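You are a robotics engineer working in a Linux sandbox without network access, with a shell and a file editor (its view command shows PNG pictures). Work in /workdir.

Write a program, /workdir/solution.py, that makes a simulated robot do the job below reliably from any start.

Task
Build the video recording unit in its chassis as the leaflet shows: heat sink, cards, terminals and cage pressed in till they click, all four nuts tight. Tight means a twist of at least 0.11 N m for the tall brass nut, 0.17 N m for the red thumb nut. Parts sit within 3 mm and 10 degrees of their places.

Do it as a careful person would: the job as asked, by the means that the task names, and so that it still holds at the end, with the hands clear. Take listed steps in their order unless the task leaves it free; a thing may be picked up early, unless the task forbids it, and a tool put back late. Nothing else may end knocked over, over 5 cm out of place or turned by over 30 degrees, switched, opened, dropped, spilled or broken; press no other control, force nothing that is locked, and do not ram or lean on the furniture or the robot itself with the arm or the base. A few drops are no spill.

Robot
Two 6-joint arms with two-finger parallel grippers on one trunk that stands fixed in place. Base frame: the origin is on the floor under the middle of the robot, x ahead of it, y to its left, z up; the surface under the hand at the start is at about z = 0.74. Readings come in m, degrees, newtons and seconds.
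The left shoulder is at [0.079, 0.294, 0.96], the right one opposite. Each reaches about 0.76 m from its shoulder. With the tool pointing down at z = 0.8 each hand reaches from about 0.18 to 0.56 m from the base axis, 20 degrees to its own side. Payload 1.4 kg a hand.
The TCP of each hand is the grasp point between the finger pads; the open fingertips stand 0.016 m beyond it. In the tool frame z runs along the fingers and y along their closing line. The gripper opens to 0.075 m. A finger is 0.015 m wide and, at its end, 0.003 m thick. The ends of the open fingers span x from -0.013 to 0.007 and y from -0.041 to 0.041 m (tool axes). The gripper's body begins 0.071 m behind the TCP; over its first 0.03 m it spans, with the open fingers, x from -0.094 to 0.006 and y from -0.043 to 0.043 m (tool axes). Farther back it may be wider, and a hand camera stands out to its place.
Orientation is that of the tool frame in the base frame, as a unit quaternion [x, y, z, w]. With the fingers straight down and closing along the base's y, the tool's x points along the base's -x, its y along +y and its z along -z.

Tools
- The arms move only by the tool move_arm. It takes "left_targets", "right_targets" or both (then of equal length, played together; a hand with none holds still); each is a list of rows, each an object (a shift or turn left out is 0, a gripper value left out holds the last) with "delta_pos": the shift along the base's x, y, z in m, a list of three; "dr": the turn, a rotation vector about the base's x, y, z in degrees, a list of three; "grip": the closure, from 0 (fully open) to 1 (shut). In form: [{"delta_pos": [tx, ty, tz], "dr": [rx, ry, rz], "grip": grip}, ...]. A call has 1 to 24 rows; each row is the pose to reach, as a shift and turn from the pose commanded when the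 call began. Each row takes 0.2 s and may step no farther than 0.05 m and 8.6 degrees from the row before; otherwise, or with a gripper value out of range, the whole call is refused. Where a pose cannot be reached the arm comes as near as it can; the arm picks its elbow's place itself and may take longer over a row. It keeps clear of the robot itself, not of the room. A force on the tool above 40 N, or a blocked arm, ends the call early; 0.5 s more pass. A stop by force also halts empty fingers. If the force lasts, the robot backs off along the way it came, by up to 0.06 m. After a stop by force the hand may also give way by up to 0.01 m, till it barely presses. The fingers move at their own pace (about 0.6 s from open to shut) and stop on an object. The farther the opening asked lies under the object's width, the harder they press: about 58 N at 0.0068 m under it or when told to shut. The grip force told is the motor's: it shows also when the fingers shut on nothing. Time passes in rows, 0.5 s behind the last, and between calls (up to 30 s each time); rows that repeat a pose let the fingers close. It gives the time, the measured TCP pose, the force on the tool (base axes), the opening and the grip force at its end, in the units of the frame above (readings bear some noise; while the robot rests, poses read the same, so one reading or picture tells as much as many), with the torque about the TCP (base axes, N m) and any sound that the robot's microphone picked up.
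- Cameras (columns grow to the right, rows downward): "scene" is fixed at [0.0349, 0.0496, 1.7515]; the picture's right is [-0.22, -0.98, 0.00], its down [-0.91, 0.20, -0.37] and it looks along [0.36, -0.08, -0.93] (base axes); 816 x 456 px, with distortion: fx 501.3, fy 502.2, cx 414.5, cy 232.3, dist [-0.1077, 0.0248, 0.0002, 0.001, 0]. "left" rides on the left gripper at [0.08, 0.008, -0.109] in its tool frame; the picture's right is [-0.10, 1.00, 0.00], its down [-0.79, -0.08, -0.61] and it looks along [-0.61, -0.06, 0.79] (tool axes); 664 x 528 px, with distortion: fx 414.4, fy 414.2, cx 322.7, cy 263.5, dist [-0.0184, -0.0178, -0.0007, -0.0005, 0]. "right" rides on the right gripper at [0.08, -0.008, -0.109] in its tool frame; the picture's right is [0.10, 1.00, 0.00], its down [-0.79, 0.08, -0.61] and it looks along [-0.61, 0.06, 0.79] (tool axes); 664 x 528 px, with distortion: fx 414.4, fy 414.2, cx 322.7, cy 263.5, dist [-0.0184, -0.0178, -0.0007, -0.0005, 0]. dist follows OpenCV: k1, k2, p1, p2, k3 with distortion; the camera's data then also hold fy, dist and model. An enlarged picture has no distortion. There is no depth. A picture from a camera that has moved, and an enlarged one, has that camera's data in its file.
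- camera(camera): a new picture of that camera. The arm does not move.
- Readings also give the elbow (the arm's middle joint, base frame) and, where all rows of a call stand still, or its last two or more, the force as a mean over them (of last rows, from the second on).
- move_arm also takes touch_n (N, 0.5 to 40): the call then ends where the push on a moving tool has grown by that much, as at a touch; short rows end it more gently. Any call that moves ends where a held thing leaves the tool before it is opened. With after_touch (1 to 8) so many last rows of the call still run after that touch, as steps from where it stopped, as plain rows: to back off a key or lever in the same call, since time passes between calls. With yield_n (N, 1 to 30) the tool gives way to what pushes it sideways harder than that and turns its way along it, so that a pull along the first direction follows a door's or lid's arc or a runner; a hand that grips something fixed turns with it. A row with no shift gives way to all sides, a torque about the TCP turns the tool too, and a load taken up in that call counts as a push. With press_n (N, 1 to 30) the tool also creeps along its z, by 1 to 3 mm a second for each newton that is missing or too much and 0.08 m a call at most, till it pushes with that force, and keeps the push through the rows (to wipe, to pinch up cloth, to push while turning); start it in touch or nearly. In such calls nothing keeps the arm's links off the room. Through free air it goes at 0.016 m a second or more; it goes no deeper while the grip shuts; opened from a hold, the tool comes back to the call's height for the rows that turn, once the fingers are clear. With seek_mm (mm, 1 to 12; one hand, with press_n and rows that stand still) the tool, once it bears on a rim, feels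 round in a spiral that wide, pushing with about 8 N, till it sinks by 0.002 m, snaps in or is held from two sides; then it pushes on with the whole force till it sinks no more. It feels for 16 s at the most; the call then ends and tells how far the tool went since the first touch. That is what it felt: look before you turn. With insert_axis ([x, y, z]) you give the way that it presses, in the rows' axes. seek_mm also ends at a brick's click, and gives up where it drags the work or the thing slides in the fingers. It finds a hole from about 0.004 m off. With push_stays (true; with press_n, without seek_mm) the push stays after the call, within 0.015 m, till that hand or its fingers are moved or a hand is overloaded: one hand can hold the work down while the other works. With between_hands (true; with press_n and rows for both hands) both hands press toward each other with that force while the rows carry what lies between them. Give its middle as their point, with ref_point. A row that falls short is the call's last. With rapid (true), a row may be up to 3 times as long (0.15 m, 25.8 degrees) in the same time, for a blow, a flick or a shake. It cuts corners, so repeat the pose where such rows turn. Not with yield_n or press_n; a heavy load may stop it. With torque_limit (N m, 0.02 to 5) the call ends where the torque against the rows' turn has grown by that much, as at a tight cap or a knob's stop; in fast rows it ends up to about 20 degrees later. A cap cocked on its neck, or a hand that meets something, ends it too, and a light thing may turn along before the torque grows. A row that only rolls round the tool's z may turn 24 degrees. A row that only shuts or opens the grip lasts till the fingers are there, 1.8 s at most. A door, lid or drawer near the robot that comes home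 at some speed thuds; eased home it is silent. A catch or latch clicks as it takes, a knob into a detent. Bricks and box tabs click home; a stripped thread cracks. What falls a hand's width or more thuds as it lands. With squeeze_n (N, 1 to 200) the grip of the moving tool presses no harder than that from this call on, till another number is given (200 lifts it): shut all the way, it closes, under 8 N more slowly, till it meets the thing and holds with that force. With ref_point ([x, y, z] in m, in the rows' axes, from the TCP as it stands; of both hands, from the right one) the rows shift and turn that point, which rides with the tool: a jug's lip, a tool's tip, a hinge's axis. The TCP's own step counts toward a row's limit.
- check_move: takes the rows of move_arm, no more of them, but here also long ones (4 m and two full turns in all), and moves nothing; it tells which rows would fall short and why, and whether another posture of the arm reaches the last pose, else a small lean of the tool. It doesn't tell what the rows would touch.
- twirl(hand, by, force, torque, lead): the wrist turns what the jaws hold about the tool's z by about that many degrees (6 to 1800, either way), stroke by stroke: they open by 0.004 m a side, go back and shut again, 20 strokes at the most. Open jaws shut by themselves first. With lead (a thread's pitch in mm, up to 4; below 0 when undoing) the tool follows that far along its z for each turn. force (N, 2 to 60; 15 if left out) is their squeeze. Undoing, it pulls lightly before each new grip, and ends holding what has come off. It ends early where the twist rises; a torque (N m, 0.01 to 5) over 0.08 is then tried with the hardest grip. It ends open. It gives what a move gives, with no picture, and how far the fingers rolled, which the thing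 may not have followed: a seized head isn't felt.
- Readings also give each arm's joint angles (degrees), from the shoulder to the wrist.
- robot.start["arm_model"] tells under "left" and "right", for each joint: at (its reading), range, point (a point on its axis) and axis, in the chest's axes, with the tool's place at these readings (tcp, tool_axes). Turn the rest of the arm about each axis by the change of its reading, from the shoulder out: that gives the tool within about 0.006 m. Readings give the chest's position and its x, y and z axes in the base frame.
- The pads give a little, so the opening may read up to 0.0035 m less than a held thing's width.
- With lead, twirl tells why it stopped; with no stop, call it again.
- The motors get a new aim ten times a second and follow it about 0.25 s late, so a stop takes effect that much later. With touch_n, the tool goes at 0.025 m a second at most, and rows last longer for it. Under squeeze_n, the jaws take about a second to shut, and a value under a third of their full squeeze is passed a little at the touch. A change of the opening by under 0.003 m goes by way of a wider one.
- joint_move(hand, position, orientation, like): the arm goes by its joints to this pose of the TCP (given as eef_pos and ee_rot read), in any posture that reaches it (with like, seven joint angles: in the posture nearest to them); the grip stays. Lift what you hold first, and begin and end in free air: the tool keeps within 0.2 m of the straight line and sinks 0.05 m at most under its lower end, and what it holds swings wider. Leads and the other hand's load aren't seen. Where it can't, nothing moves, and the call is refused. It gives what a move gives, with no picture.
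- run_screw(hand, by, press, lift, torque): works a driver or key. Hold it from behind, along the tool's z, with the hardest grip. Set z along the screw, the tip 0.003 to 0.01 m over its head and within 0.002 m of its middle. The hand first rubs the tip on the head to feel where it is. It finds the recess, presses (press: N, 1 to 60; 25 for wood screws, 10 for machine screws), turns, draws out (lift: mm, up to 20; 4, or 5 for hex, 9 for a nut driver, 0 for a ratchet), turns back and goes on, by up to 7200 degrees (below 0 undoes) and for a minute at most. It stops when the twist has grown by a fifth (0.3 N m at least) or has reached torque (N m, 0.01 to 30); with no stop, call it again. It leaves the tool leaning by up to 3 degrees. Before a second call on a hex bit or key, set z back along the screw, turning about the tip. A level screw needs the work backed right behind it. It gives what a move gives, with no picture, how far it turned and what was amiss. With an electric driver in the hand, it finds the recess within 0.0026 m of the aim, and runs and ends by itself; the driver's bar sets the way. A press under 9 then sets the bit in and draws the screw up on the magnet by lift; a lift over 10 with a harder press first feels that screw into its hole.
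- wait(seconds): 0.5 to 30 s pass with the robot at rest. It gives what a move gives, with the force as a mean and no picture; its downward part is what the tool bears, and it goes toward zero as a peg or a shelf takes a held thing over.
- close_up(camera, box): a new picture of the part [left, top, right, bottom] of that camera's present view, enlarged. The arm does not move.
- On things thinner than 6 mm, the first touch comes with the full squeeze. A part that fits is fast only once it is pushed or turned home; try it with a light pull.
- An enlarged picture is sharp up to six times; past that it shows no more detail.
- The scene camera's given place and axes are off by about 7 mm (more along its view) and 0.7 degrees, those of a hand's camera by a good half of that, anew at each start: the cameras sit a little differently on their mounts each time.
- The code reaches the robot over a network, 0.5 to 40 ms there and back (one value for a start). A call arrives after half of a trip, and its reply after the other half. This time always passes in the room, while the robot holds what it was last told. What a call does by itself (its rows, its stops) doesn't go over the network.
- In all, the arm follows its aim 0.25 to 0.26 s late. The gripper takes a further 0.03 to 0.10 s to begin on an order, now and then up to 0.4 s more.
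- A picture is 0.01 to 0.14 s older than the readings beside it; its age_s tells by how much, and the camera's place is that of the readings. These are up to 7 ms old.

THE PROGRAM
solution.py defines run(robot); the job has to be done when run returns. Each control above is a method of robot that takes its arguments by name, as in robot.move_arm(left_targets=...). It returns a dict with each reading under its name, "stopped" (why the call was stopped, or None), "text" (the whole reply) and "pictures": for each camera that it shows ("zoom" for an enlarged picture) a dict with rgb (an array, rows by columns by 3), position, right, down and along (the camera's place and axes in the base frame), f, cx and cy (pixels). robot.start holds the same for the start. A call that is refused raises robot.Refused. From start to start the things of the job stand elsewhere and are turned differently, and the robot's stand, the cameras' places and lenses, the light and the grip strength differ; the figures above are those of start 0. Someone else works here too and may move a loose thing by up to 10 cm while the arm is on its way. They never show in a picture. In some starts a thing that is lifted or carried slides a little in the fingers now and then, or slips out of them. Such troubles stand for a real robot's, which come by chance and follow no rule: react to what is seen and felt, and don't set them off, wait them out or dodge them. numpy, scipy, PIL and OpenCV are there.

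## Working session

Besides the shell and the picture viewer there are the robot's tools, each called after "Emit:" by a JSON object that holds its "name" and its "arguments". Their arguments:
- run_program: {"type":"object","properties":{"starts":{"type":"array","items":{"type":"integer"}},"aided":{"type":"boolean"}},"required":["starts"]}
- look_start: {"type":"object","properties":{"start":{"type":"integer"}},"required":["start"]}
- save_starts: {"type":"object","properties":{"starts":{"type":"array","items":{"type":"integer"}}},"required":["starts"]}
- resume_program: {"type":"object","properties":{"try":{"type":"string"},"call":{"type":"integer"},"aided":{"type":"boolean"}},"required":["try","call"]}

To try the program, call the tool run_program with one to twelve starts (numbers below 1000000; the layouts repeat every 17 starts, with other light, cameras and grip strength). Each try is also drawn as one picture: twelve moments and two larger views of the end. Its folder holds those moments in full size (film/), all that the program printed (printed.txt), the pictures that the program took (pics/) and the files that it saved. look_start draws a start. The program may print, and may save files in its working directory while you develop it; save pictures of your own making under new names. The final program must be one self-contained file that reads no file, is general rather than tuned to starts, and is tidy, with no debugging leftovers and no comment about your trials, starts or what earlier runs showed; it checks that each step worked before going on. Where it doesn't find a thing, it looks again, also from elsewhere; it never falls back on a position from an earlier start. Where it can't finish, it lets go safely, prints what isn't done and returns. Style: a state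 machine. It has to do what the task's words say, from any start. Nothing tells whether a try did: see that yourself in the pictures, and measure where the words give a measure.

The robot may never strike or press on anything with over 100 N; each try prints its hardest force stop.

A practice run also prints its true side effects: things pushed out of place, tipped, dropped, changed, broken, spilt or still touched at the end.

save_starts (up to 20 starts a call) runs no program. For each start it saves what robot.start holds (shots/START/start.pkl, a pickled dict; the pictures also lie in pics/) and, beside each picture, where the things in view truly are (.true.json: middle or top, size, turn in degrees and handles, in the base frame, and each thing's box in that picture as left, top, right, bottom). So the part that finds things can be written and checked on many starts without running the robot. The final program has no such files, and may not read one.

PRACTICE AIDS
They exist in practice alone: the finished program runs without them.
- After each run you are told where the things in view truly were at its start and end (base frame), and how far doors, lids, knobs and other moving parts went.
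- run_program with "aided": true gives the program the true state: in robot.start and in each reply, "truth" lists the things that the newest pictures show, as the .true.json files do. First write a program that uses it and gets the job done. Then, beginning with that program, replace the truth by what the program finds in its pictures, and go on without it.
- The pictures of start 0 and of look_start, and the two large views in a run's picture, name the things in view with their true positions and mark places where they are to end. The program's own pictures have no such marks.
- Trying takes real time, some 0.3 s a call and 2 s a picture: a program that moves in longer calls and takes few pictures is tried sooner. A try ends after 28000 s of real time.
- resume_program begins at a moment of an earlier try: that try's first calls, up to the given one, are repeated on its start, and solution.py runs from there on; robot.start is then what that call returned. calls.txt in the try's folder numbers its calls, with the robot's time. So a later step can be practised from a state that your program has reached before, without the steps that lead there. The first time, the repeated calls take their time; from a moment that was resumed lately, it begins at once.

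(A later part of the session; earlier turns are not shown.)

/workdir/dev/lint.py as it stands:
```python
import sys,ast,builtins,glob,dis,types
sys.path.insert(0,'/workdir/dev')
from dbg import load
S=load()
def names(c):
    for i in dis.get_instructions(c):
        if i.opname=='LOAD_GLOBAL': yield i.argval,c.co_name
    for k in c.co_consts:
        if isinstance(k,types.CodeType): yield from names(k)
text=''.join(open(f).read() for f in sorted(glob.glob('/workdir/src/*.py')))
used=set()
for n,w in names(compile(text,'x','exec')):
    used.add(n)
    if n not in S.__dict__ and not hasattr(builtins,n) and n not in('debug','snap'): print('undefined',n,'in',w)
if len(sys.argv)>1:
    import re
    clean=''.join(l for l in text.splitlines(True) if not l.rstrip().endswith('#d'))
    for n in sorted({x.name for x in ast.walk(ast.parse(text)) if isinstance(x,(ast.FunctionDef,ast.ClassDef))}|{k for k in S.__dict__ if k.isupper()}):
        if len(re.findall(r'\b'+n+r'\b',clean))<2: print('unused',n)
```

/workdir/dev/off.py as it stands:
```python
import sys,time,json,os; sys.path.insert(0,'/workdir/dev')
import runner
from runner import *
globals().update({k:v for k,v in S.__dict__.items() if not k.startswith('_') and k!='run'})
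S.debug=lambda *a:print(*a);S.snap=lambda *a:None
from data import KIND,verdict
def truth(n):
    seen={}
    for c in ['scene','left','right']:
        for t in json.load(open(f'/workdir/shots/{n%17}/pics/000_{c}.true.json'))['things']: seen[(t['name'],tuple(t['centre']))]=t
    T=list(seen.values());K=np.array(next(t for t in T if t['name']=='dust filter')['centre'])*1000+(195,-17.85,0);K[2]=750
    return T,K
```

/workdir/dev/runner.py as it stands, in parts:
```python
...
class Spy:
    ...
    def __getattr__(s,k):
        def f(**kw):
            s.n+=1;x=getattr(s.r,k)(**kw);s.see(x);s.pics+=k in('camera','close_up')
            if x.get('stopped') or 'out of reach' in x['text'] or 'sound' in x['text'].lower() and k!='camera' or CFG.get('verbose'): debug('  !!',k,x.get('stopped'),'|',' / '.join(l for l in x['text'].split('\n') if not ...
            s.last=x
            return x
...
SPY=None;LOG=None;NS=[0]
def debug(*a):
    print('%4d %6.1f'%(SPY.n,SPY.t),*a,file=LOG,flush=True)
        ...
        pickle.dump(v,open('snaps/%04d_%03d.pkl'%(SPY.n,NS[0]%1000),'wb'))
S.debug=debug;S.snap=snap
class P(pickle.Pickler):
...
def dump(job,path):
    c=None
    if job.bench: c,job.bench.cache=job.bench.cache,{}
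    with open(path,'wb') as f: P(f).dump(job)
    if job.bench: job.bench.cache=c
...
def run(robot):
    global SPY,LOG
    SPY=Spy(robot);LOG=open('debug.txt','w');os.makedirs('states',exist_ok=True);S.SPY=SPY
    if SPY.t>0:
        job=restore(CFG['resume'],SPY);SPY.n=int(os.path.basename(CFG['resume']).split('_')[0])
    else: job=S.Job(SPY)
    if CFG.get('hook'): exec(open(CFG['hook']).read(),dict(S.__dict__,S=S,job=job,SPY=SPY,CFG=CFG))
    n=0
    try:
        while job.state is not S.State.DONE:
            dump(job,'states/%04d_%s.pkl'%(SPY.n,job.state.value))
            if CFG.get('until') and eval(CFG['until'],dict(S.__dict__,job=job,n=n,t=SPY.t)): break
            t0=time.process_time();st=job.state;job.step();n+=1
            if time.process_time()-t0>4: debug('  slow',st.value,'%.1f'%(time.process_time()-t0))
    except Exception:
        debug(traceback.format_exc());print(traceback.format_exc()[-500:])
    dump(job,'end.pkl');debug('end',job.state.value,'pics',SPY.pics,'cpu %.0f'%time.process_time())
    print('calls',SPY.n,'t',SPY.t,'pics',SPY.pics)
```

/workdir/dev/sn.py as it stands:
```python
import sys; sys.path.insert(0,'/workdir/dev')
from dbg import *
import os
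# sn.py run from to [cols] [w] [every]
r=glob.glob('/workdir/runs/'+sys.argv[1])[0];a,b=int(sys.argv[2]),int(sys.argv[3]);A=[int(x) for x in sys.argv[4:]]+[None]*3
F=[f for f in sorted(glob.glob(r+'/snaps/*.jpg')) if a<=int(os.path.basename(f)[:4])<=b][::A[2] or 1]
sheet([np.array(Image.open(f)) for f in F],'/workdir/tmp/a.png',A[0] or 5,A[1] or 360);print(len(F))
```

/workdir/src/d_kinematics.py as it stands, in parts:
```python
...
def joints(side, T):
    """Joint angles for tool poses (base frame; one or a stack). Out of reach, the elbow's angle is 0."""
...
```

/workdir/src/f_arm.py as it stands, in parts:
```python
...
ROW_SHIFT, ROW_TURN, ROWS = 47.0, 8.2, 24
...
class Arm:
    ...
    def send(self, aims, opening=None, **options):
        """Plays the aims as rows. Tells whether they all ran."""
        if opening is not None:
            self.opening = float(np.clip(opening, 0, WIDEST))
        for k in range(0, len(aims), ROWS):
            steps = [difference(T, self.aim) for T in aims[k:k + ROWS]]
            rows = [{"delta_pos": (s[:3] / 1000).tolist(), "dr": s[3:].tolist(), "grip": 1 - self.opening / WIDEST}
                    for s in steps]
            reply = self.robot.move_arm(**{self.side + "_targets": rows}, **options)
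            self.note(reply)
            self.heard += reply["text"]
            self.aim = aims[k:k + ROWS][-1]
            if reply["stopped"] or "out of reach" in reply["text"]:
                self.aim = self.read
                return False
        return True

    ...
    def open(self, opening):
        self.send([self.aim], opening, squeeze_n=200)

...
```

```bash
cd /workdir; grep -v -e lead -e 'search' runs/013_start6/debug.txt | awk '$1>=40' | cut -c1-190 | head -330
```

```text
  40   65.0   register 0.68 n329 shift 1.5 miss [ 0.7 -0.3 -0.7 -0.   0.1  0.1] 
  43   69.0   register 0.68 n236 shift 1.3 miss [ 0.3 -1.5 -0.3 -0.3  0.1 -0.3] 
  46   72.9   register 0.71 n420 shift 1.6 miss [-0.1 -1.1  1.3  0.3 -0.1  0.2] 
  54   85.4   register 0.65 n450 shift 23.6 miss [ -5.1 -13.8   7.9  -0.8  -2.    1.9] 
  54   85.4 right sighting 0.65
  56   87.9   register 0.66 n403 shift 3.2 miss [ 0.2 -1.9 -0.  -0.  -0.1 -0.2] 
  56   87.9 right sighting 0.66
  58   90.2   register 0.64 n394 shift 1.9 miss [ 0.1 -0.9 -0.9  0.1  0.5 -0. ] 
  58   90.2 right sighting 0.64
  60   92.4   register 0.66 n190 shift 2.7 miss [-0.3  2.6 -4.5  0.9 -0.1  0.3] 
  62   94.4   register 0.76 n78 shift 1.8 miss [ 1.9  2.1 -1.4 -0.   0.1  0.2] 
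  64   96.9   register 0.66 n398 shift 1.8 miss [-0.5  1.6  1.7 -0.3  0.2  0. ] 
  66   99.6   register 0.78 n68 shift 1.8 miss [ 0.4 -0.1 -0.8 -0.  -0.1 -0. ] 
  68  103.7   register 0.78 n126 shift 2.2 miss [-1.3  0.3  1.8 -0.4 -0.   0.1] 
  70  107.3   register 0.63 n327 shift 1.5 miss [ 1.4 -0.6  0.1 -0.3 -0.1 -0.1] 
  72  112.4   register 0.61 n345 shift 1.8 miss [-0.5 -0.1  1.3  0.2 -0.6 -0.2] 
  75  121.6   register 0.68 n195 shift 1.3 miss [-0.7 -0.1  1.4 -0.1 -0.4  0.2] 
  75  121.6 == board [10. 35.  9.]
  75  121.6   direct 1.5; pick [np.float64(1.1), inf] seat [np.float64(0.7), np.float64(0.7)]
  75  121.6 plan 1.5 left w18 lean 21>21 onto seat [ 32. 230.  16.] > [10. 35.  9.]
  78  124.4   register 0.62 n349 shift 1.4 miss [-1.6 -1.7  0.1  0.3 -0.2 -0. ] 
  78  124.4   seen 0.74 c0.57 s0.66 moved [0.7 0.2]
  80  129.4    settle [-1.3  0.5 -1.3] 0.4 sag [ 0.  0.  0.  0. -0.  0.]
  81  130.3    settle [ 1.4 -0.4  1.2] 0.3 sag [ 0.   0.  -0.2  0.  -0.1  0. ]
  82  131.0    settle [-1.7  0.  -1.9] 0.2 sag [ 0.  -0.   0.4 -0.4 -0.1  0. ]
  83  131.7    settle [-1.5 -0.1 -1.3] 0.2 sag [ 0.  -0.   0.6 -0.4 -0.1  0. ]
  84  133.1   at grip: miss [1.  0.2 0.9] 0.2 force [-0.1 -0.4  0.1]
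  85  134.4   closed: width 17.2 of 18.0 squeeze 30.5 miss [ 1.6 -0.6  3.4]
  89  138.5   register 0.75 n145 shift 1.2 miss [-1.7  0.1 -0.5  0.2 -0.2 -0.1] 
  89  138.5   held 0.64 n1217 moved [-1.6 -0.1 -0.8  0.   0.   0.4]
  90  141.8    settle [ 3.7 -1.5  1.8] 0.8 sag [ 0.  -0.   0.2 -0.5 -0.1  0. ]
  91  142.5    settle [-0.9  0.5  0.6] 0.3 sag [ 0.  -0.   0.2 -0.4 -0.1  0. ]
  92  143.2    settle [ 0.8 -0.6  1.2] 0.3 sag [ 0.  -0.   0.2 -0.4 -0.1 -0.1]
  93  143.9    settle [-1.3 -0.7 -0.8] 0.4 sag [ 0.  -0.   0.5 -0.5 -0.2 -0.1]
  95  143.9   register 0.66 n354 shift 1.2 miss [-0.3  0.1 -0.3  0.3  0.  -0.1] 
  95  143.9   held 0.65 n1229 moved [ 0.1 -0.  -0.1 -0.3 -0.4  0. ]
  95  143.9   lined up [-1.9 -0.5 -0.8]
  96  145.5    settle [1.3 0.7 3. ] 0.2 sag [ 0.  -0.   0.3 -0.3 -0.2 -0.1]
  97  146.2    settle [ 0.2 -1.4  2.3] 0.3 sag [-0.1 -0.   0.3 -0.3 -0.1 -0.1]
  98  146.9    settle [1.8 0.3 2.9] 0.4 sag [-0.1 -0.   0.2 -0.3 -0.1 -0.1]
  99  147.6    settle [ 1.2 -0.5  1.9] 0.4 sag [-0.1 -0.  -0.1 -0.1 -0.1 -0.1]
 101  147.6   register 0.62 n324 shift 1.1 miss [ 0.4  0.3 -0.1  0.3 -0.  -0.3] 
 101  147.6   held 0.64 n1229 moved [-0. -0.  0. -0. -0. -0.]
 101  147.6   lined up [ 0.6 -0.7  1.8]
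 103  150.4    push 0: off [ 0.7 -1.8  0.7] turn [-0.2  0.  -0.1] F [10.4 -4.6 -0.4] w 17.2
 104  151.1    push 2: off [-0.   0.7 -0.7] turn [-0.   0.2 -0.1] F [-7.9  3.8 -0.5] w 17.2
 105  151.8    push 4: off [-0.9 -0.8 -0.2] turn [ 0.1  0.2 -0.3] F [ 5.5 -3.   2.6] w 17.2
 111  156.5   register 0.67 n484 shift 1.1 miss [-0.   1.6  0.5  0.2 -0.1  0. ] 
 111  156.5   seated 0.64 n1353 off [-0.4  0.   0.8  0.2  0.3 -0. ]
 111  156.5 == coin cell [-6.  -5.  10.6]
 111  156.5   direct 0.9; pick [np.float64(0.8), np.float64(1.5)] seat [np.float64(0.7), np.float64(0.7)]
 111  156.5 plan 0.9 left w3 lean 0>18 onto seat [-170.   78.   10.] > [-3. -5. 11.]
 114  161.4   register 0.76 n193 shift 1.3 miss [-0.3  0.8  1.   0.1  0.   0.1] 
 114  161.4   seen 0.86 c0.59 s0.89 moved [0.6 1. ]
 116  165.2    settle [ 0.8 -1.   0.8] 0.4 sag [ 0.   0.   0.   0.   0.  -0.1]
 117  166.3   at grip: miss [-0.1 -1.1  0. ] 0.2 force [ 3.6 -1.2 -1. ]
 118  167.9   closed: width 2.5 of 3.2 squeeze 31.6 miss [ 0.7 -1.   1.7]
 122  171.5   register 0.72 n811 shift 1.2 miss [-0.1  0.7 -0.4 -0.2  0.4  0.1] 
 122  171.5   held 0.80 n32 moved [-1.3 -0.  -0.6  0.1 -2.  -0.2]
 123  172.8    settle [-0.3  0.6 -3. ] 0.3 sag [ 0.   0.   0.  -0.1  0.1 -0.1]
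 124  173.5    settle [ 1.5 -0.6  2.3] 0.3 sag [ 0.   0.1 -0.8  0.4  0.2 -0.1]
 125  174.2    settle [-2.3  1.8 -5.1] 0.4 sag [ 0.   0.1  0.3 -0.2  0.2 -0.1]
 126  174.9    settle [ 0.3 -1.5  2.1] 0.3 sag [-0.   0.1  0.3 -0.2  0.2 -0.1]
 128  174.9   register 0.70 n758 shift 1.1 miss [-1.  -0.7  0.4 -0.2  0.2 -0. ] 
 128  174.9   held 0.85 n32 moved [ 0.  -0.   0.1 -0.   0.1 -0.1]
 128  174.9   lined up [ 1.  -0.4  1.5]
 129  176.2    settle [ 1.1 -2.2  2.5] 0.5 sag [-0.   0.1  0.3 -0.2  0.2 -0.1]
 130  177.1    settle [-0.9  1.6 -0.6] 0.3 sag [-0.   0.1  0.5 -0.2  0.2 -0. ]
 131  177.8    settle [ 1.7 -1.4  2.9] 0.6 sag [-0.   0.   0.5 -0.3  0.2 -0. ]
 132  178.6    settle [ 1.4 -0.8  2.6] 0.4 sag [-0.   0.   0.4 -0.3  0.2 -0. ]
 134  178.6   register 0.72 n757 shift 1.1 miss [-0.8 -0.8  0.8 -0.3  0.2 -0.2] 
 134  178.6   held 0.85 n31 moved [-0.1  0.   0.1  0.2  0.   0.1]
 134  178.6   lined up [ 1.2 -0.4  2.3]
 135  179.9    settle [ 0.7 -1.   0.1] 0.2 sag [-0.   0.   0.3 -0.3  0.2 -0. ]
 136  180.6    settle [0.8 0.2 0.3] 0.3 sag [-0.   0.   0.5 -0.5  0.2 -0. ]
 137  181.3    settle [-0.4  1.7 -0.5] 0.3 sag [ 0.1 -0.   0.8 -0.5  0.1 -0. ]
 138  182.1    settle [ 0.4 -0.9  4.3] 0.3 sag [ 0.   0.  -0.2  0.4  0.2 -0. ]
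 140  182.1   register 0.72 n763 shift 1.1 miss [-1.1 -1.7  0.3 -0.3  0.1 -0.2] 
 140  182.1   held 0.89 n30 moved [-0.  -0.   0.  -0.1  0.  -0. ]
 140  182.1   lined up [0.8 0.1 4.7]
 142  184.1    push 0: off [-0.1  0.2  1.6] turn [0.1 0.1 0.2] F [ 4.4 -3.7 -0.4] w 2.5
 143  184.8    push 2: off [-0.3  0.3 -0.6] turn [-0.   0.1  0.2] F [ 6.2 -6.   1.4] w 2.5
 144  185.6    push 4: off [-1.8 -1.4 -1.3] turn [ 0.2  0.1 -0.1] F [ 6.5 -5.4  2.4] w 2.5
 150  190.3   register 0.68 n665 shift 1.1 miss [-0.8 -1.4 -0.7 -0.1 -0.  -0.1] 
 150  190.3   seated 0.90 n96 off [ 1.   0.5 -0.6  5.3 -0.  -1. ]
 150  190.3 == heat sink [ 6.  39.  11.5]
 150  190.3   direct 1.5; pick [np.float64(1.3), np.float64(5.2)] seat [np.float64(1.1), np.float64(1.7)]
 150  190.3 plan 1.5 left w32 lean 12>15 onto seat [-158.  302.    6.] > [ 6. 39. 12.]
 153  195.5   register 0.77 n364 shift 1.4 miss [-0.1 -0.3 -0.2 -0.3  0.3 -0. ] 
 153  195.5   seen 0.67 c0.70 s1.00 moved [1.6 2. ]
 155  199.6    settle [0.5 0.5 0.5] 0.3 sag [ 0.   0.  -0.1  0.1 -0.   0.1]
 156  201.1   at grip: miss [0.1 0.1 0.1] 0.2 force [-0.5  0.2  0.9]
 157  202.5   closed: width 31.1 of 32.0 squeeze 29.9 miss [ 1.2 -0.1  0.7]
 162  210.2   register 0.74 n578 shift 1.1 miss [ 1.2  1.2  0.8  0.2  0.1 -0. ] 
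 162  210.2   held 0.92 n589 moved [-0.6  0.4 -1.   0.8  1.3 -0.5]
 163  211.9    settle [0.4 0.3 2.1] 0.5 sag [ 0.  -0.2  0.2 -0.1 -0.  -0.1]
 164  212.6    settle [-0.2 -1.5  1.8] 0.4 sag [ 0.  -0.2 -0.   0.1 -0.1 -0. ]
 165  213.3    settle [-1.2  0.5 -3.3] 0.1 sag [ 0.  -0.2  0.8 -0.5 -0.1 -0. ]
 166  214.0    settle [ 0.4 -0.5  1.9] 0.3 sag [ 0.  -0.3  0.8 -0.5 -0.1 -0. ]
 168  214.0   register 0.68 n536 shift 1.1 miss [ 1.4  0.7  0.   0.2  0.4 -0. ] 
 168  214.0   held 0.92 n576 moved [ 0.1  0.  -0.2  0.4  0.1  0.2]
 168  214.0   lined up [ 0.3 -0.3  2.5]
 170  216.0    push 0: off [-0.5  0.1  2.1] turn [-0.1  0.  -0.1] F [ 1.3 -0.5  0.5] w 31.1
 171  216.7    push 2: off [0.3 1.5 0.3] turn [-0.1  0.1  0.2] F [-8.   4.5  1. ] w 31.1
 172  217.4    push 4: off [-0.5  0.5  0.1] turn [0. 0. 0.] F [1.5 0.3 3. ] w 31.1
 173  218.2    push 6: off [-0.3  0.9 -0.2] turn [ 0.   0.2 -0. ] F [ 3.7 -1.4  6.2] w 31.1
 174  218.9    push 9: off [-0.   2.  -1.2] turn [0.  0.2 0.2] F [-0.8  0.  10. ] w 31.1
 175  219.6    push 12: off [-2.   0.4 -2.2] turn [ 0.   0.2 -0.2] F [-2.9  2.2 11.4] w 31.1
 176  220.3    push 15: off [-2.1  1.8 -3. ] turn [0.3 0.4 0.1] F [-1.   0.2 14.5] w 31.4
 177  221.0    push 18: off [-2.   1.6 -3.5] turn [0.2 0.4 0.1] F [ 4.4 -1.5 17.6] w 31.4
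 178  221.7    push 21: off [-4.4  2.2 -6. ] turn [0.4 0.6 0. ] F [ 4.3 -2.7 20.3] w 31.4
 179  222.4    push 24: off [-5.2  2.3 -6.8] turn [ 0.6  0.9 -0. ] F [ 1.2 -0.3 22.5] w 31.4
 180  223.2    push 27: off [-4.8  3.6 -7.8] turn [0.7 1.  0.1] F [ 3.  -1.9 26.3] w 31.4
 181  223.9    push 30: off [ -6.4   5.1 -12.2] turn [1.  1.5 0.1] F [ 1.1  0.  26.2] w 31.4
 182  225.0    push 2: off [-0.6  0.3  0.1] turn [-0.2 -0.2  0.1] F [-6.6  4.6  0.5] w 31.4
 188  229.1   register 0.68 n766 shift 1.1 miss [ 1.1  0.1 -0.4  0.   0.3 -0.3] 
 188  229.1   seated 0.90 n687 off [ 0.  -0.1  0.9 -0.   0.4 -0.4]
 188  229.1 == power card [20.  77.  10.6]
 188  229.1   direct inf; pick [inf, inf] seat [np.float64(0.2), np.float64(1.0)]
 188  229.1 no plan
 188  229.1 == memory card [-28.   27.   10.6]
 188  229.1   direct 1.0; pick [np.float64(0.5), np.float64(2.3)] seat [np.float64(0.5), np.float64(0.4)]
 188  229.1 plan 1.0 left w4 lean 18>18 onto seat [-75. 168.  14.] > [-28.  27.  11.]
 191  234.8   register 0.70 n428 shift 1.1 miss [-0.1 -1.3  0.3  0.1 -0.2 -0.1] 
 191  234.8   seen 0.83 c0.80 s0.71 moved [0.  0.1]
 193  239.7    settle [ 0.3 -0.1 -0.8] 0.2 sag [0. 0. 0. 0. 0. 0.]
 195  241.7    settle [-0.3  0.  -1.1] 0.2 sag [0. 0. 0. 0. 0. 0.]
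 196  242.4    settle [-0.1  0.3 -0.7] 0.2 sag [ 0.   0.   0.  -0.1  0.   0. ]
 196  242.4   at grip: miss [-0.1  0.3 -0.7] 0.2 force [-0.4  0.4  0.3]
 197  243.5   closed: width 3.4 of 4.4 squeeze 51.5 miss [-0.  -0.4  0.4]
 201  247.1   register 0.68 n758 shift 1.1 miss [ 0.7  0.8  1.5 -0.1  0.  -0.1] 
 201  247.1   held 0.82 n218 moved [-1.5 -0.  -0.3  0.6 -0.8  0. ]
 202  248.8    settle [-0.1  0.  -0.1] 0.1 sag [ 0.   0.   0.  -0.1  0.   0. ]
 204  248.8   register 0.68 n731 shift 1.1 miss [ 1.3  2.1  0.8 -0.   0.1  0.1] 
 204  248.8   held 0.81 n238 moved [-0.3  0.1  0.3 -0.1 -0.8 -0.5]
 204  248.8   lined up [-0.8 -0.5  0.6]
 205  250.1    settle [ 0.  -0.1 -0.9] 0.2 sag [ 0.   0.   0.  -0.1  0.  -0. ]
 207  250.1   register 0.70 n735 shift 1.1 miss [ 0.9  1.4  1.4 -0.1 -0.   0.1] 
 207  250.1   held 0.82 n238 moved [ 0.1  0.1  0.3 -0.7  1.1 -0.3]
 207  250.1   lined up [-0.3 -0.2 -1.2]
 209  252.7    push 0: off [ 0.5 -0.2  6.8] turn [ 0.1 -0.4  0. ] F [-2.  -0.3  1.6] w 3.7
 210  253.4    push 2: off [1.  0.4 6.9] turn [ 0.  -0.3  0.2] F [ 5.4 -2.5  3.9] w 3.7
 211  254.1    push 4: off [0.3 0.3 5.4] turn [ 0.2 -0.3  0. ] F [ 2.1 -1.   5. ] w 3.7
 212  254.8    push 6: off [-0.1 -0.3  4.8] turn [ 0.2 -0.3  0. ] F [ 3.  -1.9  7.2] w 3.7
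 213  255.8    push 9: off [0.  0.1 3.8] turn [ 0.1 -0.4  0. ] F [ 5.  -2.5  8.7] w 3.7
 214  256.5    push 12: off [-0.7  0.4  2.1] turn [ 0.2 -0.2  0.1] F [ 0.9 -1.  12.8] w 3.7
 215  257.3    push 15: off [-1.2  0.1  0.9] turn [ 0.4 -0.1 -0.1] F [ 3.8 -2.  15.4] w 3.7
 216  258.1    push 18: off [-2.   2.5 -3.8] turn [0.4 0.2 0.1] F [-2.6  1.3 16.8] w 3.7
 217  258.9    push 21: off [-3.1  1.1 -4.1] turn [ 0.6  0.2 -0.1] F [ 3.1 -1.5 19. ] w 3.7
 218  259.6    push 24: off [-3.7  2.6 -5.5] turn [ 0.8  0.4 -0. ] F [-0.2  0.9 21.4] w 3.7
 219  260.4    push 27: off [-4.8  3.9 -7.3] turn [ 0.9  0.8 -0.2] F [ 1.5 -0.4 23.9] w 3.7
 220  261.1    push 30: off [ -5.6   4.8 -10.1] turn [ 1.1  1.  -0. ] F [ 1.2 -0.1 26.8] w 3.7
 221  262.2    push 2: off [-0.3 -0.3 -0.2] turn [ 0.  -0.3  0. ] F [-6.8  4.3  0.4] w 3.7
 227  266.5   register 0.68 n811 shift 1.0 miss [ 0.9  2.2  0.7 -0.1  0.2 -0. ] 
 227  266.5   seated 0.81 n450 off [-0.5 -0.4 -0.6 -0.6  0.1 -0.8]
 227  266.5 == terminal [46.  57.  10.6]
 227  266.5   direct 1.4; pick [np.float64(0.5), np.float64(4.3)] seat [np.float64(1.1), np.float64(2.0)]
 227  266.5 plan 1.4 left w24 lean 21>21 onto seat [-46. 227.   9.] > [46. 57. 11.]
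 230  271.3   register 0.78 n517 shift 1.2 miss [ 1.1 -0.8  0.3 -0.2 -0.2  0.1] 
 230  271.3   seen 0.84 c0.86 s1.00 moved [0.6 0.2]
 232  277.0    settle [2.7 0.6 0.5] 0.4 sag [ 0.1  0.  -0.1  0.   0.   0. ]
 233  277.8    settle [-1.5  0.5 -1.8] 0.3 sag [ 0.1  0.   0.1 -0.2  0.   0. ]
 234  278.5    settle [-0.7  0.9 -0.9] 0.2 sag [ 0.1  0.   0.1 -0.2  0.   0. ]
 235  279.6   at grip: miss [ 0.3 -0.4  0.2] 0.2 force [-0.6  0.3  1.1]
 236  281.3   closed: width 23.0 of 24.0 squeeze 30.6 miss [ 1.4 -0.7  2.3]
 240  285.3   register 0.73 n856 shift 1.1 miss [ 0.2  0.9 -0.8 -0.2 -0.5 -0.2] 
 240  285.3   held 0.88 n338 moved [-1.6 -0.  -1.6 -0.1 -0.9  0.7]
 241  286.8    settle [-2.   1.1 -2.4] 0.6 sag [ 0.1  0.   0.1 -0.   0.   0. ]
 242  287.5    settle [ 1.4 -0.3  0.2] 0.3 sag [ 0.1  0.   0.1 -0.1  0.   0. ]
 243  288.2    settle [-1.4  0.8 -1.1] 0.3 sag [ 0.1  0.   0.3 -0.1  0.   0. ]
 244  288.9    settle [1.6 0.2 0.3] 0.3 sag [ 0.1  0.   0.3 -0.2  0.   0. ]
 246  288.9   register 0.73 n759 shift 1.1 miss [ 0.3 -0.3 -0.6 -0.1 -0.6 -0.3] 
 246  288.9   held 0.86 n341 moved [ 0.2  0.  -0.3 -0.  -0.  -0. ]
 246  288.9   lined up [ 1.8  1.1 -0. ]
 247  290.0    settle [ 0.3  1.  -0.6] 0.0 sag [ 0.1  0.   0.4 -0.3  0.   0. ]
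 248  290.7    settle [0.6 0.3 0.8] 0.2 sag [ 0.1  0.   0.5 -0.3  0.   0. ]
 249  291.4    settle [0.6 0.3 0.8] 0.2 sag [ 0.1  0.   0.5 -0.4  0.   0. ]
 250  292.1    settle [0.8 0.5 0.9] 0.2 sag [ 0.1  0.   0.5 -0.4  0.   0. ]
 252  292.1   register 0.74 n760 shift 1.1 miss [ 0.1 -1.  -0.5  0.  -0.3 -0.3] 
 252  292.1   held 0.87 n341 moved [ 0.1  0.  -0.2 -0.  -0.2  0. ]
 252  292.1   lined up [1.2 1.2 0.7]
 253  293.3    settle [1.1 0.1 1.5] 0.2 sag [ 0.1  0.   0.4 -0.4 -0.   0. ]
 254  294.1    settle [ 0.9  1.4 -0.7] 0.2 sag [ 0.1  0.   0.6 -0.6 -0.   0.1]
 255  294.8    settle [ 0.5 -1.1  3.7] 0.2 sag [ 0.1  0.   0.1 -0.2 -0.   0.1]
 256  295.5    settle [2.  1.  2.5] 0.3 sag [ 0.1  0.  -0.4  0.1 -0.   0.1]
 258  295.5   register 0.73 n728 shift 1.1 miss [ 0.9  0.8 -1.   0.  -0.3 -0.2] 
 258  295.5   held 0.86 n341 moved [-0.2 -0.   0.2 -0.   0.5  0. ]
 258  295.5   lined up [ 1.2 -0.7  3.2]
 260  297.9    push 0: off [0.3 0.4 0.9] turn [-0.1 -0.   0. ] F [ 0.  -0.7 -0.2] w 23.0
 261  298.6    push 2: off [-0.5 -0.3 -0.1] turn [-0.1  0.2  0. ] F [0.2 0.5 2.2] w 23.0
 262  299.3    push 4: off [ 0.1  0.8 -0.2] turn [-0.1  0.2  0.1] F [ 7.9 -4.8  4.5] w 23.0
 263  300.0    push 6: off [-1.3 -0.4 -2.5] turn [-0.2  0.3 -0.1] F [-6.2  3.   4.7] w 23.0
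 264  300.7    push 9: off [-1.4 -0.7 -2.9] turn [-0.1  0.3 -0.1] F [ 1.2  0.2 10.1] w 23.0
 265  301.4    push 12: off [-1.   1.2 -3.3] turn [-0.   0.3  0.2] F [ 4.2 -2.4 10.3] w 23.0
 266  302.2    push 15: off [-2.4  0.4 -4.4] turn [0.1 0.6 0.1] F [ 2.7 -1.3 13.2] w 23.0
 267  303.0    push 18: off [-2.7  1.7 -5.2] turn [0.  0.5 0.1] F [ 5.  -3.3 15.4] w 23.0
 268  303.8    push 21: off [-4.1  0.2 -6.3] turn [ 0.3  1.1 -0.1] F [ 2.8 -1.5 18.8] w 23.0
 269  304.5    push 24: off [-5.5  2.1 -8.8] turn [ 0.4  1.4 -0.1] F [ 2.4 -1.7 21.9] w 23.0
 270  305.2    push 27: off [-6.1  2.1 -9.7] turn [0.5 1.3 0. ] F [ 4.  -1.  24.6] w 23.0
 271  306.4   !! move_arm stopped in row 1 (left hand): the arm was blocked; the commanded pose is now the measured one | left joints allow a turn about the tool's z of: [150.0, -90.0] / sto
 271  306.4    push 30: off [ 1.   0.6 -1.5] turn [ 0.1 -0.   0.2] F [-1.  -1.3  2.2] w 23.0
 272  307.2    push 2: off [ 1.   0.6 -1.8] turn [ 0.1 -0.   0.1] F [ 2.  -1.6  5.4] w 23.0
 278  311.2   register 0.69 n762 shift 1.1 miss [ 0.1 -1.2 -0.8 -0.4  0.1 -0.9] 
 278  311.2   seated 0.85 n377 off [ 0.4  0.1 -0.  -0.3 -0.  -0.1]
 278  311.2 == terminal [46.  25.  10.6]
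 278  311.2   direct inf; pick [inf, inf] seat [np.float64(1.2), np.float64(1.6)]
 278  311.2 no plan
 278  311.2 == fan [-48.  40.   5.]
 278  311.2   direct 0.6; pick [np.float64(0.6), np.float64(1.4)] seat [np.float64(0.2), np.float64(0.2)]
 278  311.2 plan 0.6 left w40 lean 2>0 onto seat [-241.  197.   16.] > [-48.  40.   5.]
 281  320.3   register 0.71 n231 shift 1.2 miss [ 0.  -0.6  1.1 -0.1  0.2  0.2] 
 281  320.3   seen 0.64 c0.85 s1.00 moved [5.  1.8]
 281  320.3   direct 0.6; pick [np.float64(0.6), np.float64(1.4)] seat [np.float64(0.2), np.float64(0.2)]
 281  320.3 plan 0.6 left w40 lean 0>0 onto seat [-242.  200.   19.] > [-48.  40.   5.]
 284  324.9   register 0.72 n187 shift 1.1 miss [-0.3 -0.4  0.6 -0.1  0.3  0.2] 
 284  324.9   seen 0.63 c0.84 s1.00 moved [0.3 0.1]
 286  327.6    settle [ 7.8 -2.3 11.9] 2.0 sag [ 1.6 -0.7 -2.2  2.4 -1.4  1.2]
 287  328.8    settle [-0.4 -0.   3.2] 0.9 sag [ 1.9 -0.8 -2.6  3.5 -1.9  1.3]
 288  329.5    settle [ 1.1 -1.   1.6] 0.4 sag [ 2.  -0.8 -2.8  3.7 -2.   1.3]
 290  331.5    settle [ 1.9 -0.5  1.5] 0.3 sag [ 2.2 -0.8 -2.9  3.8 -2.1  1.4]
 291  332.3    settle [-1.1  0.5  0.1] 0.2 sag [ 2.2 -0.8 -2.9  3.8 -2.1  1.4]
 291  332.3   at grip: miss [-1.1  0.5  0.1] 0.2 force [ 0.8 -2.8 -2.7]
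 292  333.6   closed: width 39.3 of 40.0 squeeze 30.2 miss [-1.2  1.5 -0.3]
 296  339.1   register 0.71 n589 shift 1.1 miss [-1.2 -0.5  1.   0.2  0.3 -0.2] 
 296  339.1   held 0.66 n322 moved [ 0.9 -0.2  0.5 -0.3  0.2 -0.7]
 297  341.0    settle [  3.6 -12.7  -8.1] 3.1 sag [ 0.7 -0.8 -1.9  1.4 -0.5  0.2]
 298  342.2    settle [ 2.8 -4.9 -0.4] 1.4 sag [ 0.3 -0.8 -1.8  0.5  0.  -0. ]
 299  343.1    settle [-0.3 -0.2 -1.2] 0.3 sag [ 0.3 -0.9 -1.3  0.1  0.1 -0. ]
 301  343.1   register 0.71 n592 shift 1.1 miss [-0.3  1.5 -0.   0.2  0.3  0.2] 
 301  343.1   held 0.65 n323 moved [-0.2 -0.1  0.2 -0.5  0.1 -0.5]
 301  343.1   lined up [-1.2 -2.5 -0.2]
 302  344.3    settle [ 0.2 -0.7  2.8] 0.4 sag [ 0.3 -0.9 -1.4  0.3  0.1 -0.2]
 303  345.0    settle [-0.8  0.5 -2. ] 0.5 sag [ 0.2 -0.9 -1.2  0.2  0.3 -0.2]
 304  345.7    settle [-0.5  0.1 -0.4] 0.2 sag [ 0.2 -0.9 -0.9  0.1  0.3 -0.2]
 305  346.4    settle [ 0.1 -0.3  0.3] 0.4 sag [ 0.2 -0.9 -0.8  0.   0.5 -0.3]
 307  346.4   register 0.75 n596 shift 1.1 miss [-0.9 -0.1  0.6  0.3  0.2 -0. ] 
 307  346.4   held 0.65 n323 moved [ 0.1 -0.  -0.1  0.2 -0.   0.2]
 307  346.4   lined up [ 0.7  1.2 -0.4]
 308  347.6    settle [ 1.7 -2.   2.3] 0.4 sag [ 0.2 -0.9 -1.2  0.1  0.5 -0.3]
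 309  348.3    settle [1.  0.8 1.9] 0.1 sag [ 0.2 -0.9 -1.6  0.3  0.5 -0.3]
 310  349.0    settle [ 0.3 -1.4  1.6] 0.2 sag [ 0.2 -0.9 -1.8  0.4  0.5 -0.3]
 311  349.7    settle [-1.6  1.2 -2.9] 0.4 sag [ 0.2 -0.9 -1.4  0.3  0.5 -0.3]
 313  349.7   register 0.71 n636 shift 1.0 miss [-0.3 -0.2  1.1  0.2  0.  -0.1] 
 313  349.7   held 0.65 n324 moved [ 0.1  0.  -0.2 -0.1  0.  -0.1]
 313  349.7   lined up [-2.1  1.2 -3.7]
 315  353.1    push 0: off [1.7 0.4 0.4] turn [ 0.  -0.2  0.1] F [ 1.6 -1.3  0.1] w 39.3
 316  353.8    push 2: off [ 0.4 -0.2 -0.6] turn [ 0.2 -0.1 -0.2] F [-6.9  3.6  1.6] w 39.3
 317  354.5    push 4: off [ 0.6 -0.6 -0.9] turn [ 0.2 -0.2 -0.1] F [-5.6  4.5  4.1] w 39.3
 323  358.3   register 0.69 n608 shift 1.0 miss [0.5 0.8 0.4 0.1 0.1 0.1] 
 323  358.3   seated 0.74 n303 off [ 1.1 -0.7 -0.4 -0.2  0.  -0. ]
 323  358.3 == filter [-58.  40.   5.]
 323  358.3   direct 0.5; pick [np.float64(0.5), np.float64(1.2)] seat [np.float64(0.2), np.float64(0.3)]
 323  358.3 plan 0.5 left w3 lean 0>0 onto seat [-195.   18.   28.] > [-58.  40.   5.]
 326  363.8   register 0.78 n594 shift 1.1 miss [ 0.2 -1.   1.   0.2  0.2  0.1] 
 326  363.8   seen 0.50 c0.06 s1.00 moved [  6.5 154.4]
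 326  363.8 TROUBLE in approach: the filter is not where it was
 326  363.8 end done pics 114 cpu 89
```

```bash
cd /workdir; python - <<'E'
p='dev/runner.py';s=open(p).read()
a=s.index("            if x.get('stopped') or");b=s.index("            s.last=x")
s=s[:a]+'''            odd=[l for l in x['text'].split('\\n') if l.strip() and not l.startswith(('left_','right_','chest','t:','left joints allow','right joints allow'))]
            if k not in('camera','close_up') and odd: debug('  !!',k,' / '.join(odd)[:400])
'''+s[b:]
s=s.replace("S.debug=debug;S.snap=snap","TRACE=[]\ndef trace(arm,aims): TRACE.append(dict(n=SPY.n,side=arm.side,aims=np.array([S.joints(arm.side,T) for T in aims]),q=arm.q,force=arm.force,moment=arm.moment,width=arm.width,told=SPY.last[arm.side+'_joint angles'],sag=arm.sag))\nS.debug=debug;S.snap=snap;S.trace=trace")
s=s.replace("    dump(job,'end.pkl');","    pickle.dump(TRACE,open('trace.pkl','wb'));dump(job,'end.pkl');")
open(p,'w').write(s)
p='src/f_arm.py';s=open(p).read()
s=s.replace('''            self.heard += reply["text"]
''','''            self.heard += reply["text"]
            trace(self, aims[k:k + ROWS])  #d
''')
open(p,'w').write(s)
p='dev/lint.py';s=open(p).read();s=s.replace("('debug','snap')","('debug','snap','trace')");open(p,'w').write(s)
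p='dev/off.py';s=open(p).read();s=s.replace("S.snap=lambda *a:None","S.snap=S.trace=lambda *a:None");open(p,'w').write(s)
E
ls runs/013_start6/states | tr '\n' ' '; grep -v -e lead -e 'search' -e settle -e register runs/013_start5/debug.txt | awk '$1>=40' | cut -c1-170 | head -120; python dev/sn.py 013_start6 76 330 5 400 2
```

```text
0000_find_kit.pkl 0017_search.pkl 0023_search.pkl 0030_search.pkl 0034_search.pkl 0038_search.pkl 0041_search.pkl 0044_search.pkl 0046_search.pkl 0058_search.pkl 0060_search.pkl 0062_search.pkl 0064_search.pkl 0066_search.pkl 0068_search.pkl 0070_search.pkl 0072_search.pkl 0075_approach.pkl 0075_next_step.pkl 0075_plan.pkl 0075_search.pkl 0078_grip.pkl 0086_carry.pkl 0089_lower.pkl 0105_release.pkl 0111_approach.pkl 0111_next_step.pkl 0111_plan.pkl 0114_grip.pkl 0119_carry.pkl 0122_lower.pkl 0144_release.pkl 0150_approach.pkl 0150_next_step.pkl 0150_plan.pkl 0153_grip.pkl 0158_carry.pkl 0162_lower.pkl 0172_press.pkl 0182_release.pkl 0188_approach.pkl 0188_next_step.pkl 0188_plan.pkl 0191_grip.pkl 0198_carry.pkl 0201_lower.pkl 0211_press.pkl 0221_release.pkl 0227_approach.pkl 0227_next_step.pkl 0227_plan.pkl 0230_grip.pkl 0237_carry.pkl 0240_lower.pkl 0262_press.pkl 0272_release.pkl 0278_approach.pkl 0278_next_step.pkl 0278_plan.pkl 0281_approach.pkl 0281_plan.pkl 0284_grip.pkl 0293_carry.pkl 0296_lower.pkl 0317_release.pkl 0323_approach.pkl 0323_next_step.pkl 0323_plan.pkl 0326_finish.pkl 0326_recover.pkl   57   83.7 right sighting 0.67
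  59   87.3 right sighting 0.68
  61   90.6 right sighting 0.71
  66   94.9 == board [10. 35.  9.]
  66   94.9   direct 7.1; pick [np.float64(2.1), inf] seat [np.float64(3.9), np.float64(0.7)]
  66   94.9 plan 7.1 left w8 lean 25>24 onto seat [  7. 250.  17.] > [10. 35.  9.]
  70  104.2   seen 0.69 c0.77 s0.95 moved [1.8 0.7]
  73  111.5   at grip: miss [0.8 0.7 0.8] 0.3 force [ 0.  -0.2  0.6]
  74  112.9   closed: width 7.7 of 8.4 squeeze 42.2 miss [1.3 0.2 1.1]
  78  118.1   held 0.61 n1039 moved [-1.2  0.1  0.   0.7 -0.3 -0.2]
  84  123.7   held 0.60 n1038 moved [-0.1  0.   0.2  0.1  0.2 -0. ]
  84  123.7   lined up [ 0.7 -2.   0.1]
  90  127.5   held 0.60 n1039 moved [ 0.   0.  -0.1 -0.1 -0.1 -0.1]
  90  127.5   lined up [1.2 0.3 1.8]
  96  131.4   held 0.60 n1037 moved [ 0.  -0.  -0.  -0.1 -0.  -0.1]
  96  131.4   lined up [-0.2  0.8 -3.1]
  98  134.9    push 0: off [-1.  -0.5  2.9] turn [ 0.1 -0.2  0. ] F [ 6.1 -3.7 -1.2] w 7.6
  99  135.7    push 2: off [-0.9  0.3  1.9] turn [ 0.1 -0.2  0. ] F [ 5.4 -4.3  2.2] w 7.6
 100  136.7    push 4: off [-1.7  1.   0.1] turn [ 0.4 -0.2 -0. ] F [-6.9  3.6  3.4] w 7.6
 106  141.1   seated 0.62 n1179 off [-0.4 -0.3  0.9  0.3 -0.1 -0. ]
 106  141.1 == coin cell [-6.  -5.  10.6]
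 106  141.1   direct 1.6; pick [np.float64(0.8), np.float64(1.5)] seat [inf, np.float64(0.7)]
 106  141.1 plan 1.6 right w3 lean 0>18 onto seat [-170.   78.   10.] > [-3. -5. 11.]
 110  149.9   seen 0.92 c0.58 s0.97 moved [0.2 0.7]
 116  157.6   at grip: miss [ 0.4  0.7 -0.2] 0.2 force [-0.6 -0.3  0.1]
 117  159.5   closed: width 2.0 of 3.2 squeeze 33.1 miss [-0.2 -0.1 -0.8]
 121  163.2   held 0.88 n48 moved [ 0.9  0.   0.5 -0.8  1.3 -0.5]
 127  167.4   held 0.91 n49 moved [ 0.  -0.1  0.1  0.1  0.  -0.4]
 127  167.4   lined up [ 0.6 -0.1  1.3]
 129  170.0    push 0: off [ 2.1 -0.   3.4] turn [ 0.  -0.4 -0.2] F [ 9.3  4.9 -1.3] w 2.0
 130  170.7    push 2: off [-1.5 -0.4 -0. ] turn [-0.2  0.3  0. ] F [4.2 1.9 2. ] w 2.0
 131  171.5    push 4: off [-3.1  1.2 -1.3] turn [-0.2  0.4  0.3] F [-7.4 -3.7  2.9] w 2.0
 137  175.5   seated 0.51 n99 off [-1.2  0.4  1.4 -4.4  0.   6.6]
 137  175.5 == heat sink [ 6.  39.  11.5]
 137  175.5   direct 3.6; pick [np.float64(1.5), np.float64(0.8)] seat [np.float64(2.7), np.float64(2.0)]
 137  175.5 plan 3.6 right w32 lean 24>24 onto seat [-265.  100.    9.] > [ 6. 39. 12.]
 140  180.1   seen 0.85 c0.63 s1.00 moved [ 3.7 22.7]
 140  180.1   direct 7.4; pick [np.float64(3.6), np.float64(2.9)] seat [np.float64(2.7), np.float64(2.0)]
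 140  180.1 plan 7.4 left w32 lean 21>33 onto seat [-262.   99.    8.] > [ 6. 39. 12.]
 145  194.4   seen 0.84 c0.49 s1.00 moved [1.4 0.3]
 150  200.7   at grip: miss [-0.5 -0.2 -0.5] 0.1 force [-0.8  1.3  0.1]
 151  202.0   closed: width 30.9 of 32.0 squeeze 26.9 miss [0.4 0.4 0.2]
 155  208.8   held 0.89 n1132 moved [ 1.5 -0.1 -0.9 -0.1  0.4 -0.2]
 161  212.8   held 0.85 n1142 moved [-0.1 -0.  -0.1 -0.  -0.   0. ]
 161  212.8   lined up [-0.4  0.4  1.6]
 163  215.6    push 0: off [0.6 1.6 0.2] turn [0.1 0.2 0.1] F [-7.2  4.8 -0.4] w 30.9
 164  216.4    push 2: off [0.  0.5 0.4] turn [-0.   0.3  0.1] F [ 3.3 -3.5  0.8] w 30.9
 165  217.3    push 4: off [ 0.4  1.7 -0.8] turn [-0.1  0.4  0.4] F [ 6.2 -5.6  4.4] w 30.9
 166  218.2    push 6: off [-1.9 -0.5 -2. ] turn [-0.   0.4  0.1] F [ 6.  -3.3  4.8] w 30.9
 167  218.9    push 9: off [-1.1  1.9 -3.9] turn [-0.1  0.8  0.2] F [-4.7  2.7  8.1] w 30.9
 168  219.7    push 12: off [-3.   1.  -4.9] turn [ 0.1  1.  -0. ] F [ 1.  -1.7 11.8] w 30.9
 169  220.4    push 15: off [-3.2  1.7 -5.7] turn [0.1 1.1 0.1] F [ 2.3 -2.5 13.9] w 30.9
 170  221.7   !! move_arm stopped in row 1 (left hand): the arm was blocked; the commanded pose is now the measured one | left joints allow a turn about the tool's z of: 
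 170  221.7    push 18: off [ 0.3  0.  -0.3] turn [-0.1  0.2  0.3] F [-1.2  1.6  0.7] w 30.9
 171  223.6   !! move_arm stopped in row 4 (left hand): the arm was blocked; the commanded pose is now the measured one | left joints allow a turn about the tool's z of: 
 171  223.6    push 21: off [ 1.1  1.6 -1.4] turn [-0.1  0.2  0.3] F [-4.9  3.6  2.1] w 30.9
 172  225.5   !! move_arm stopped in row 4 (left hand): the arm was blocked; the commanded pose is now the measured one | left joints allow a turn about the tool's z of: 
 172  225.5    push 24: off [-0.4 -0.5 -1.1] turn [ 0.   0.4 -0. ] F [-4.2  4.7  2. ] w 30.9
 173  227.5   !! move_arm stopped in row 5 (left hand): the arm was blocked; the commanded pose is now the measured one | left joints allow a turn about the tool's z of: 
 173  227.5    push 27: off [-1.2  0.6 -1.5] turn [0.7 0.7 0.1] F [-8.8  7.3 -0.2] w 30.9
 174  229.4   !! move_arm stopped in row 5 (left hand): the arm was blocked; the commanded pose is now the measured one | left joints allow a turn about the tool's z of: 
 174  229.4    push 30: off [ 0.1  1.6 -2.2] turn [0.5 0.7 0.2] F [-8.5  6.3  0.2] w 30.9
 175  230.3    push 2: off [ 0.5  1.4 -2. ] turn [0.3 0.8 0. ] F [ 6.1 -5.4  3.7] w 30.9
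 181  234.4   seated 0.92 n1183 off [-0.1  0.1  0.8  0.   0.1 -0.7]
 181  234.4 == power card [20.  77.  10.6]
 181  234.4   direct inf; pick [np.float64(1.9), np.float64(7.3)] seat [np.float64(0.8), np.float64(1.0)]
 181  234.4 plan 14.5 left w42 lean 9>9 onto ground [-118.  285.    5.] > [-179.  343.   -5.]
 184  239.1   seen 0.90 c0.79 s1.00 moved [1.7 2.1]
 192  248.6   at grip: miss [-0.7 -0.1  0.4] 0.2 force [ 1.1  0.1 -0.5]
 193  249.9   closed: width 41.2 of 42.0 squeeze 26.6 miss [-0.3  0.2  0.9]
 195  253.9   !! move_arm stopped in row 9 (left hand): the held thing left the tool; the commanded pose is now the measured one | left joints allow a turn about the tool
 195  253.9 TROUBLE in carry: the arm was stopped on its way
 195  253.9 end done pics 74 cpu 62
17
```

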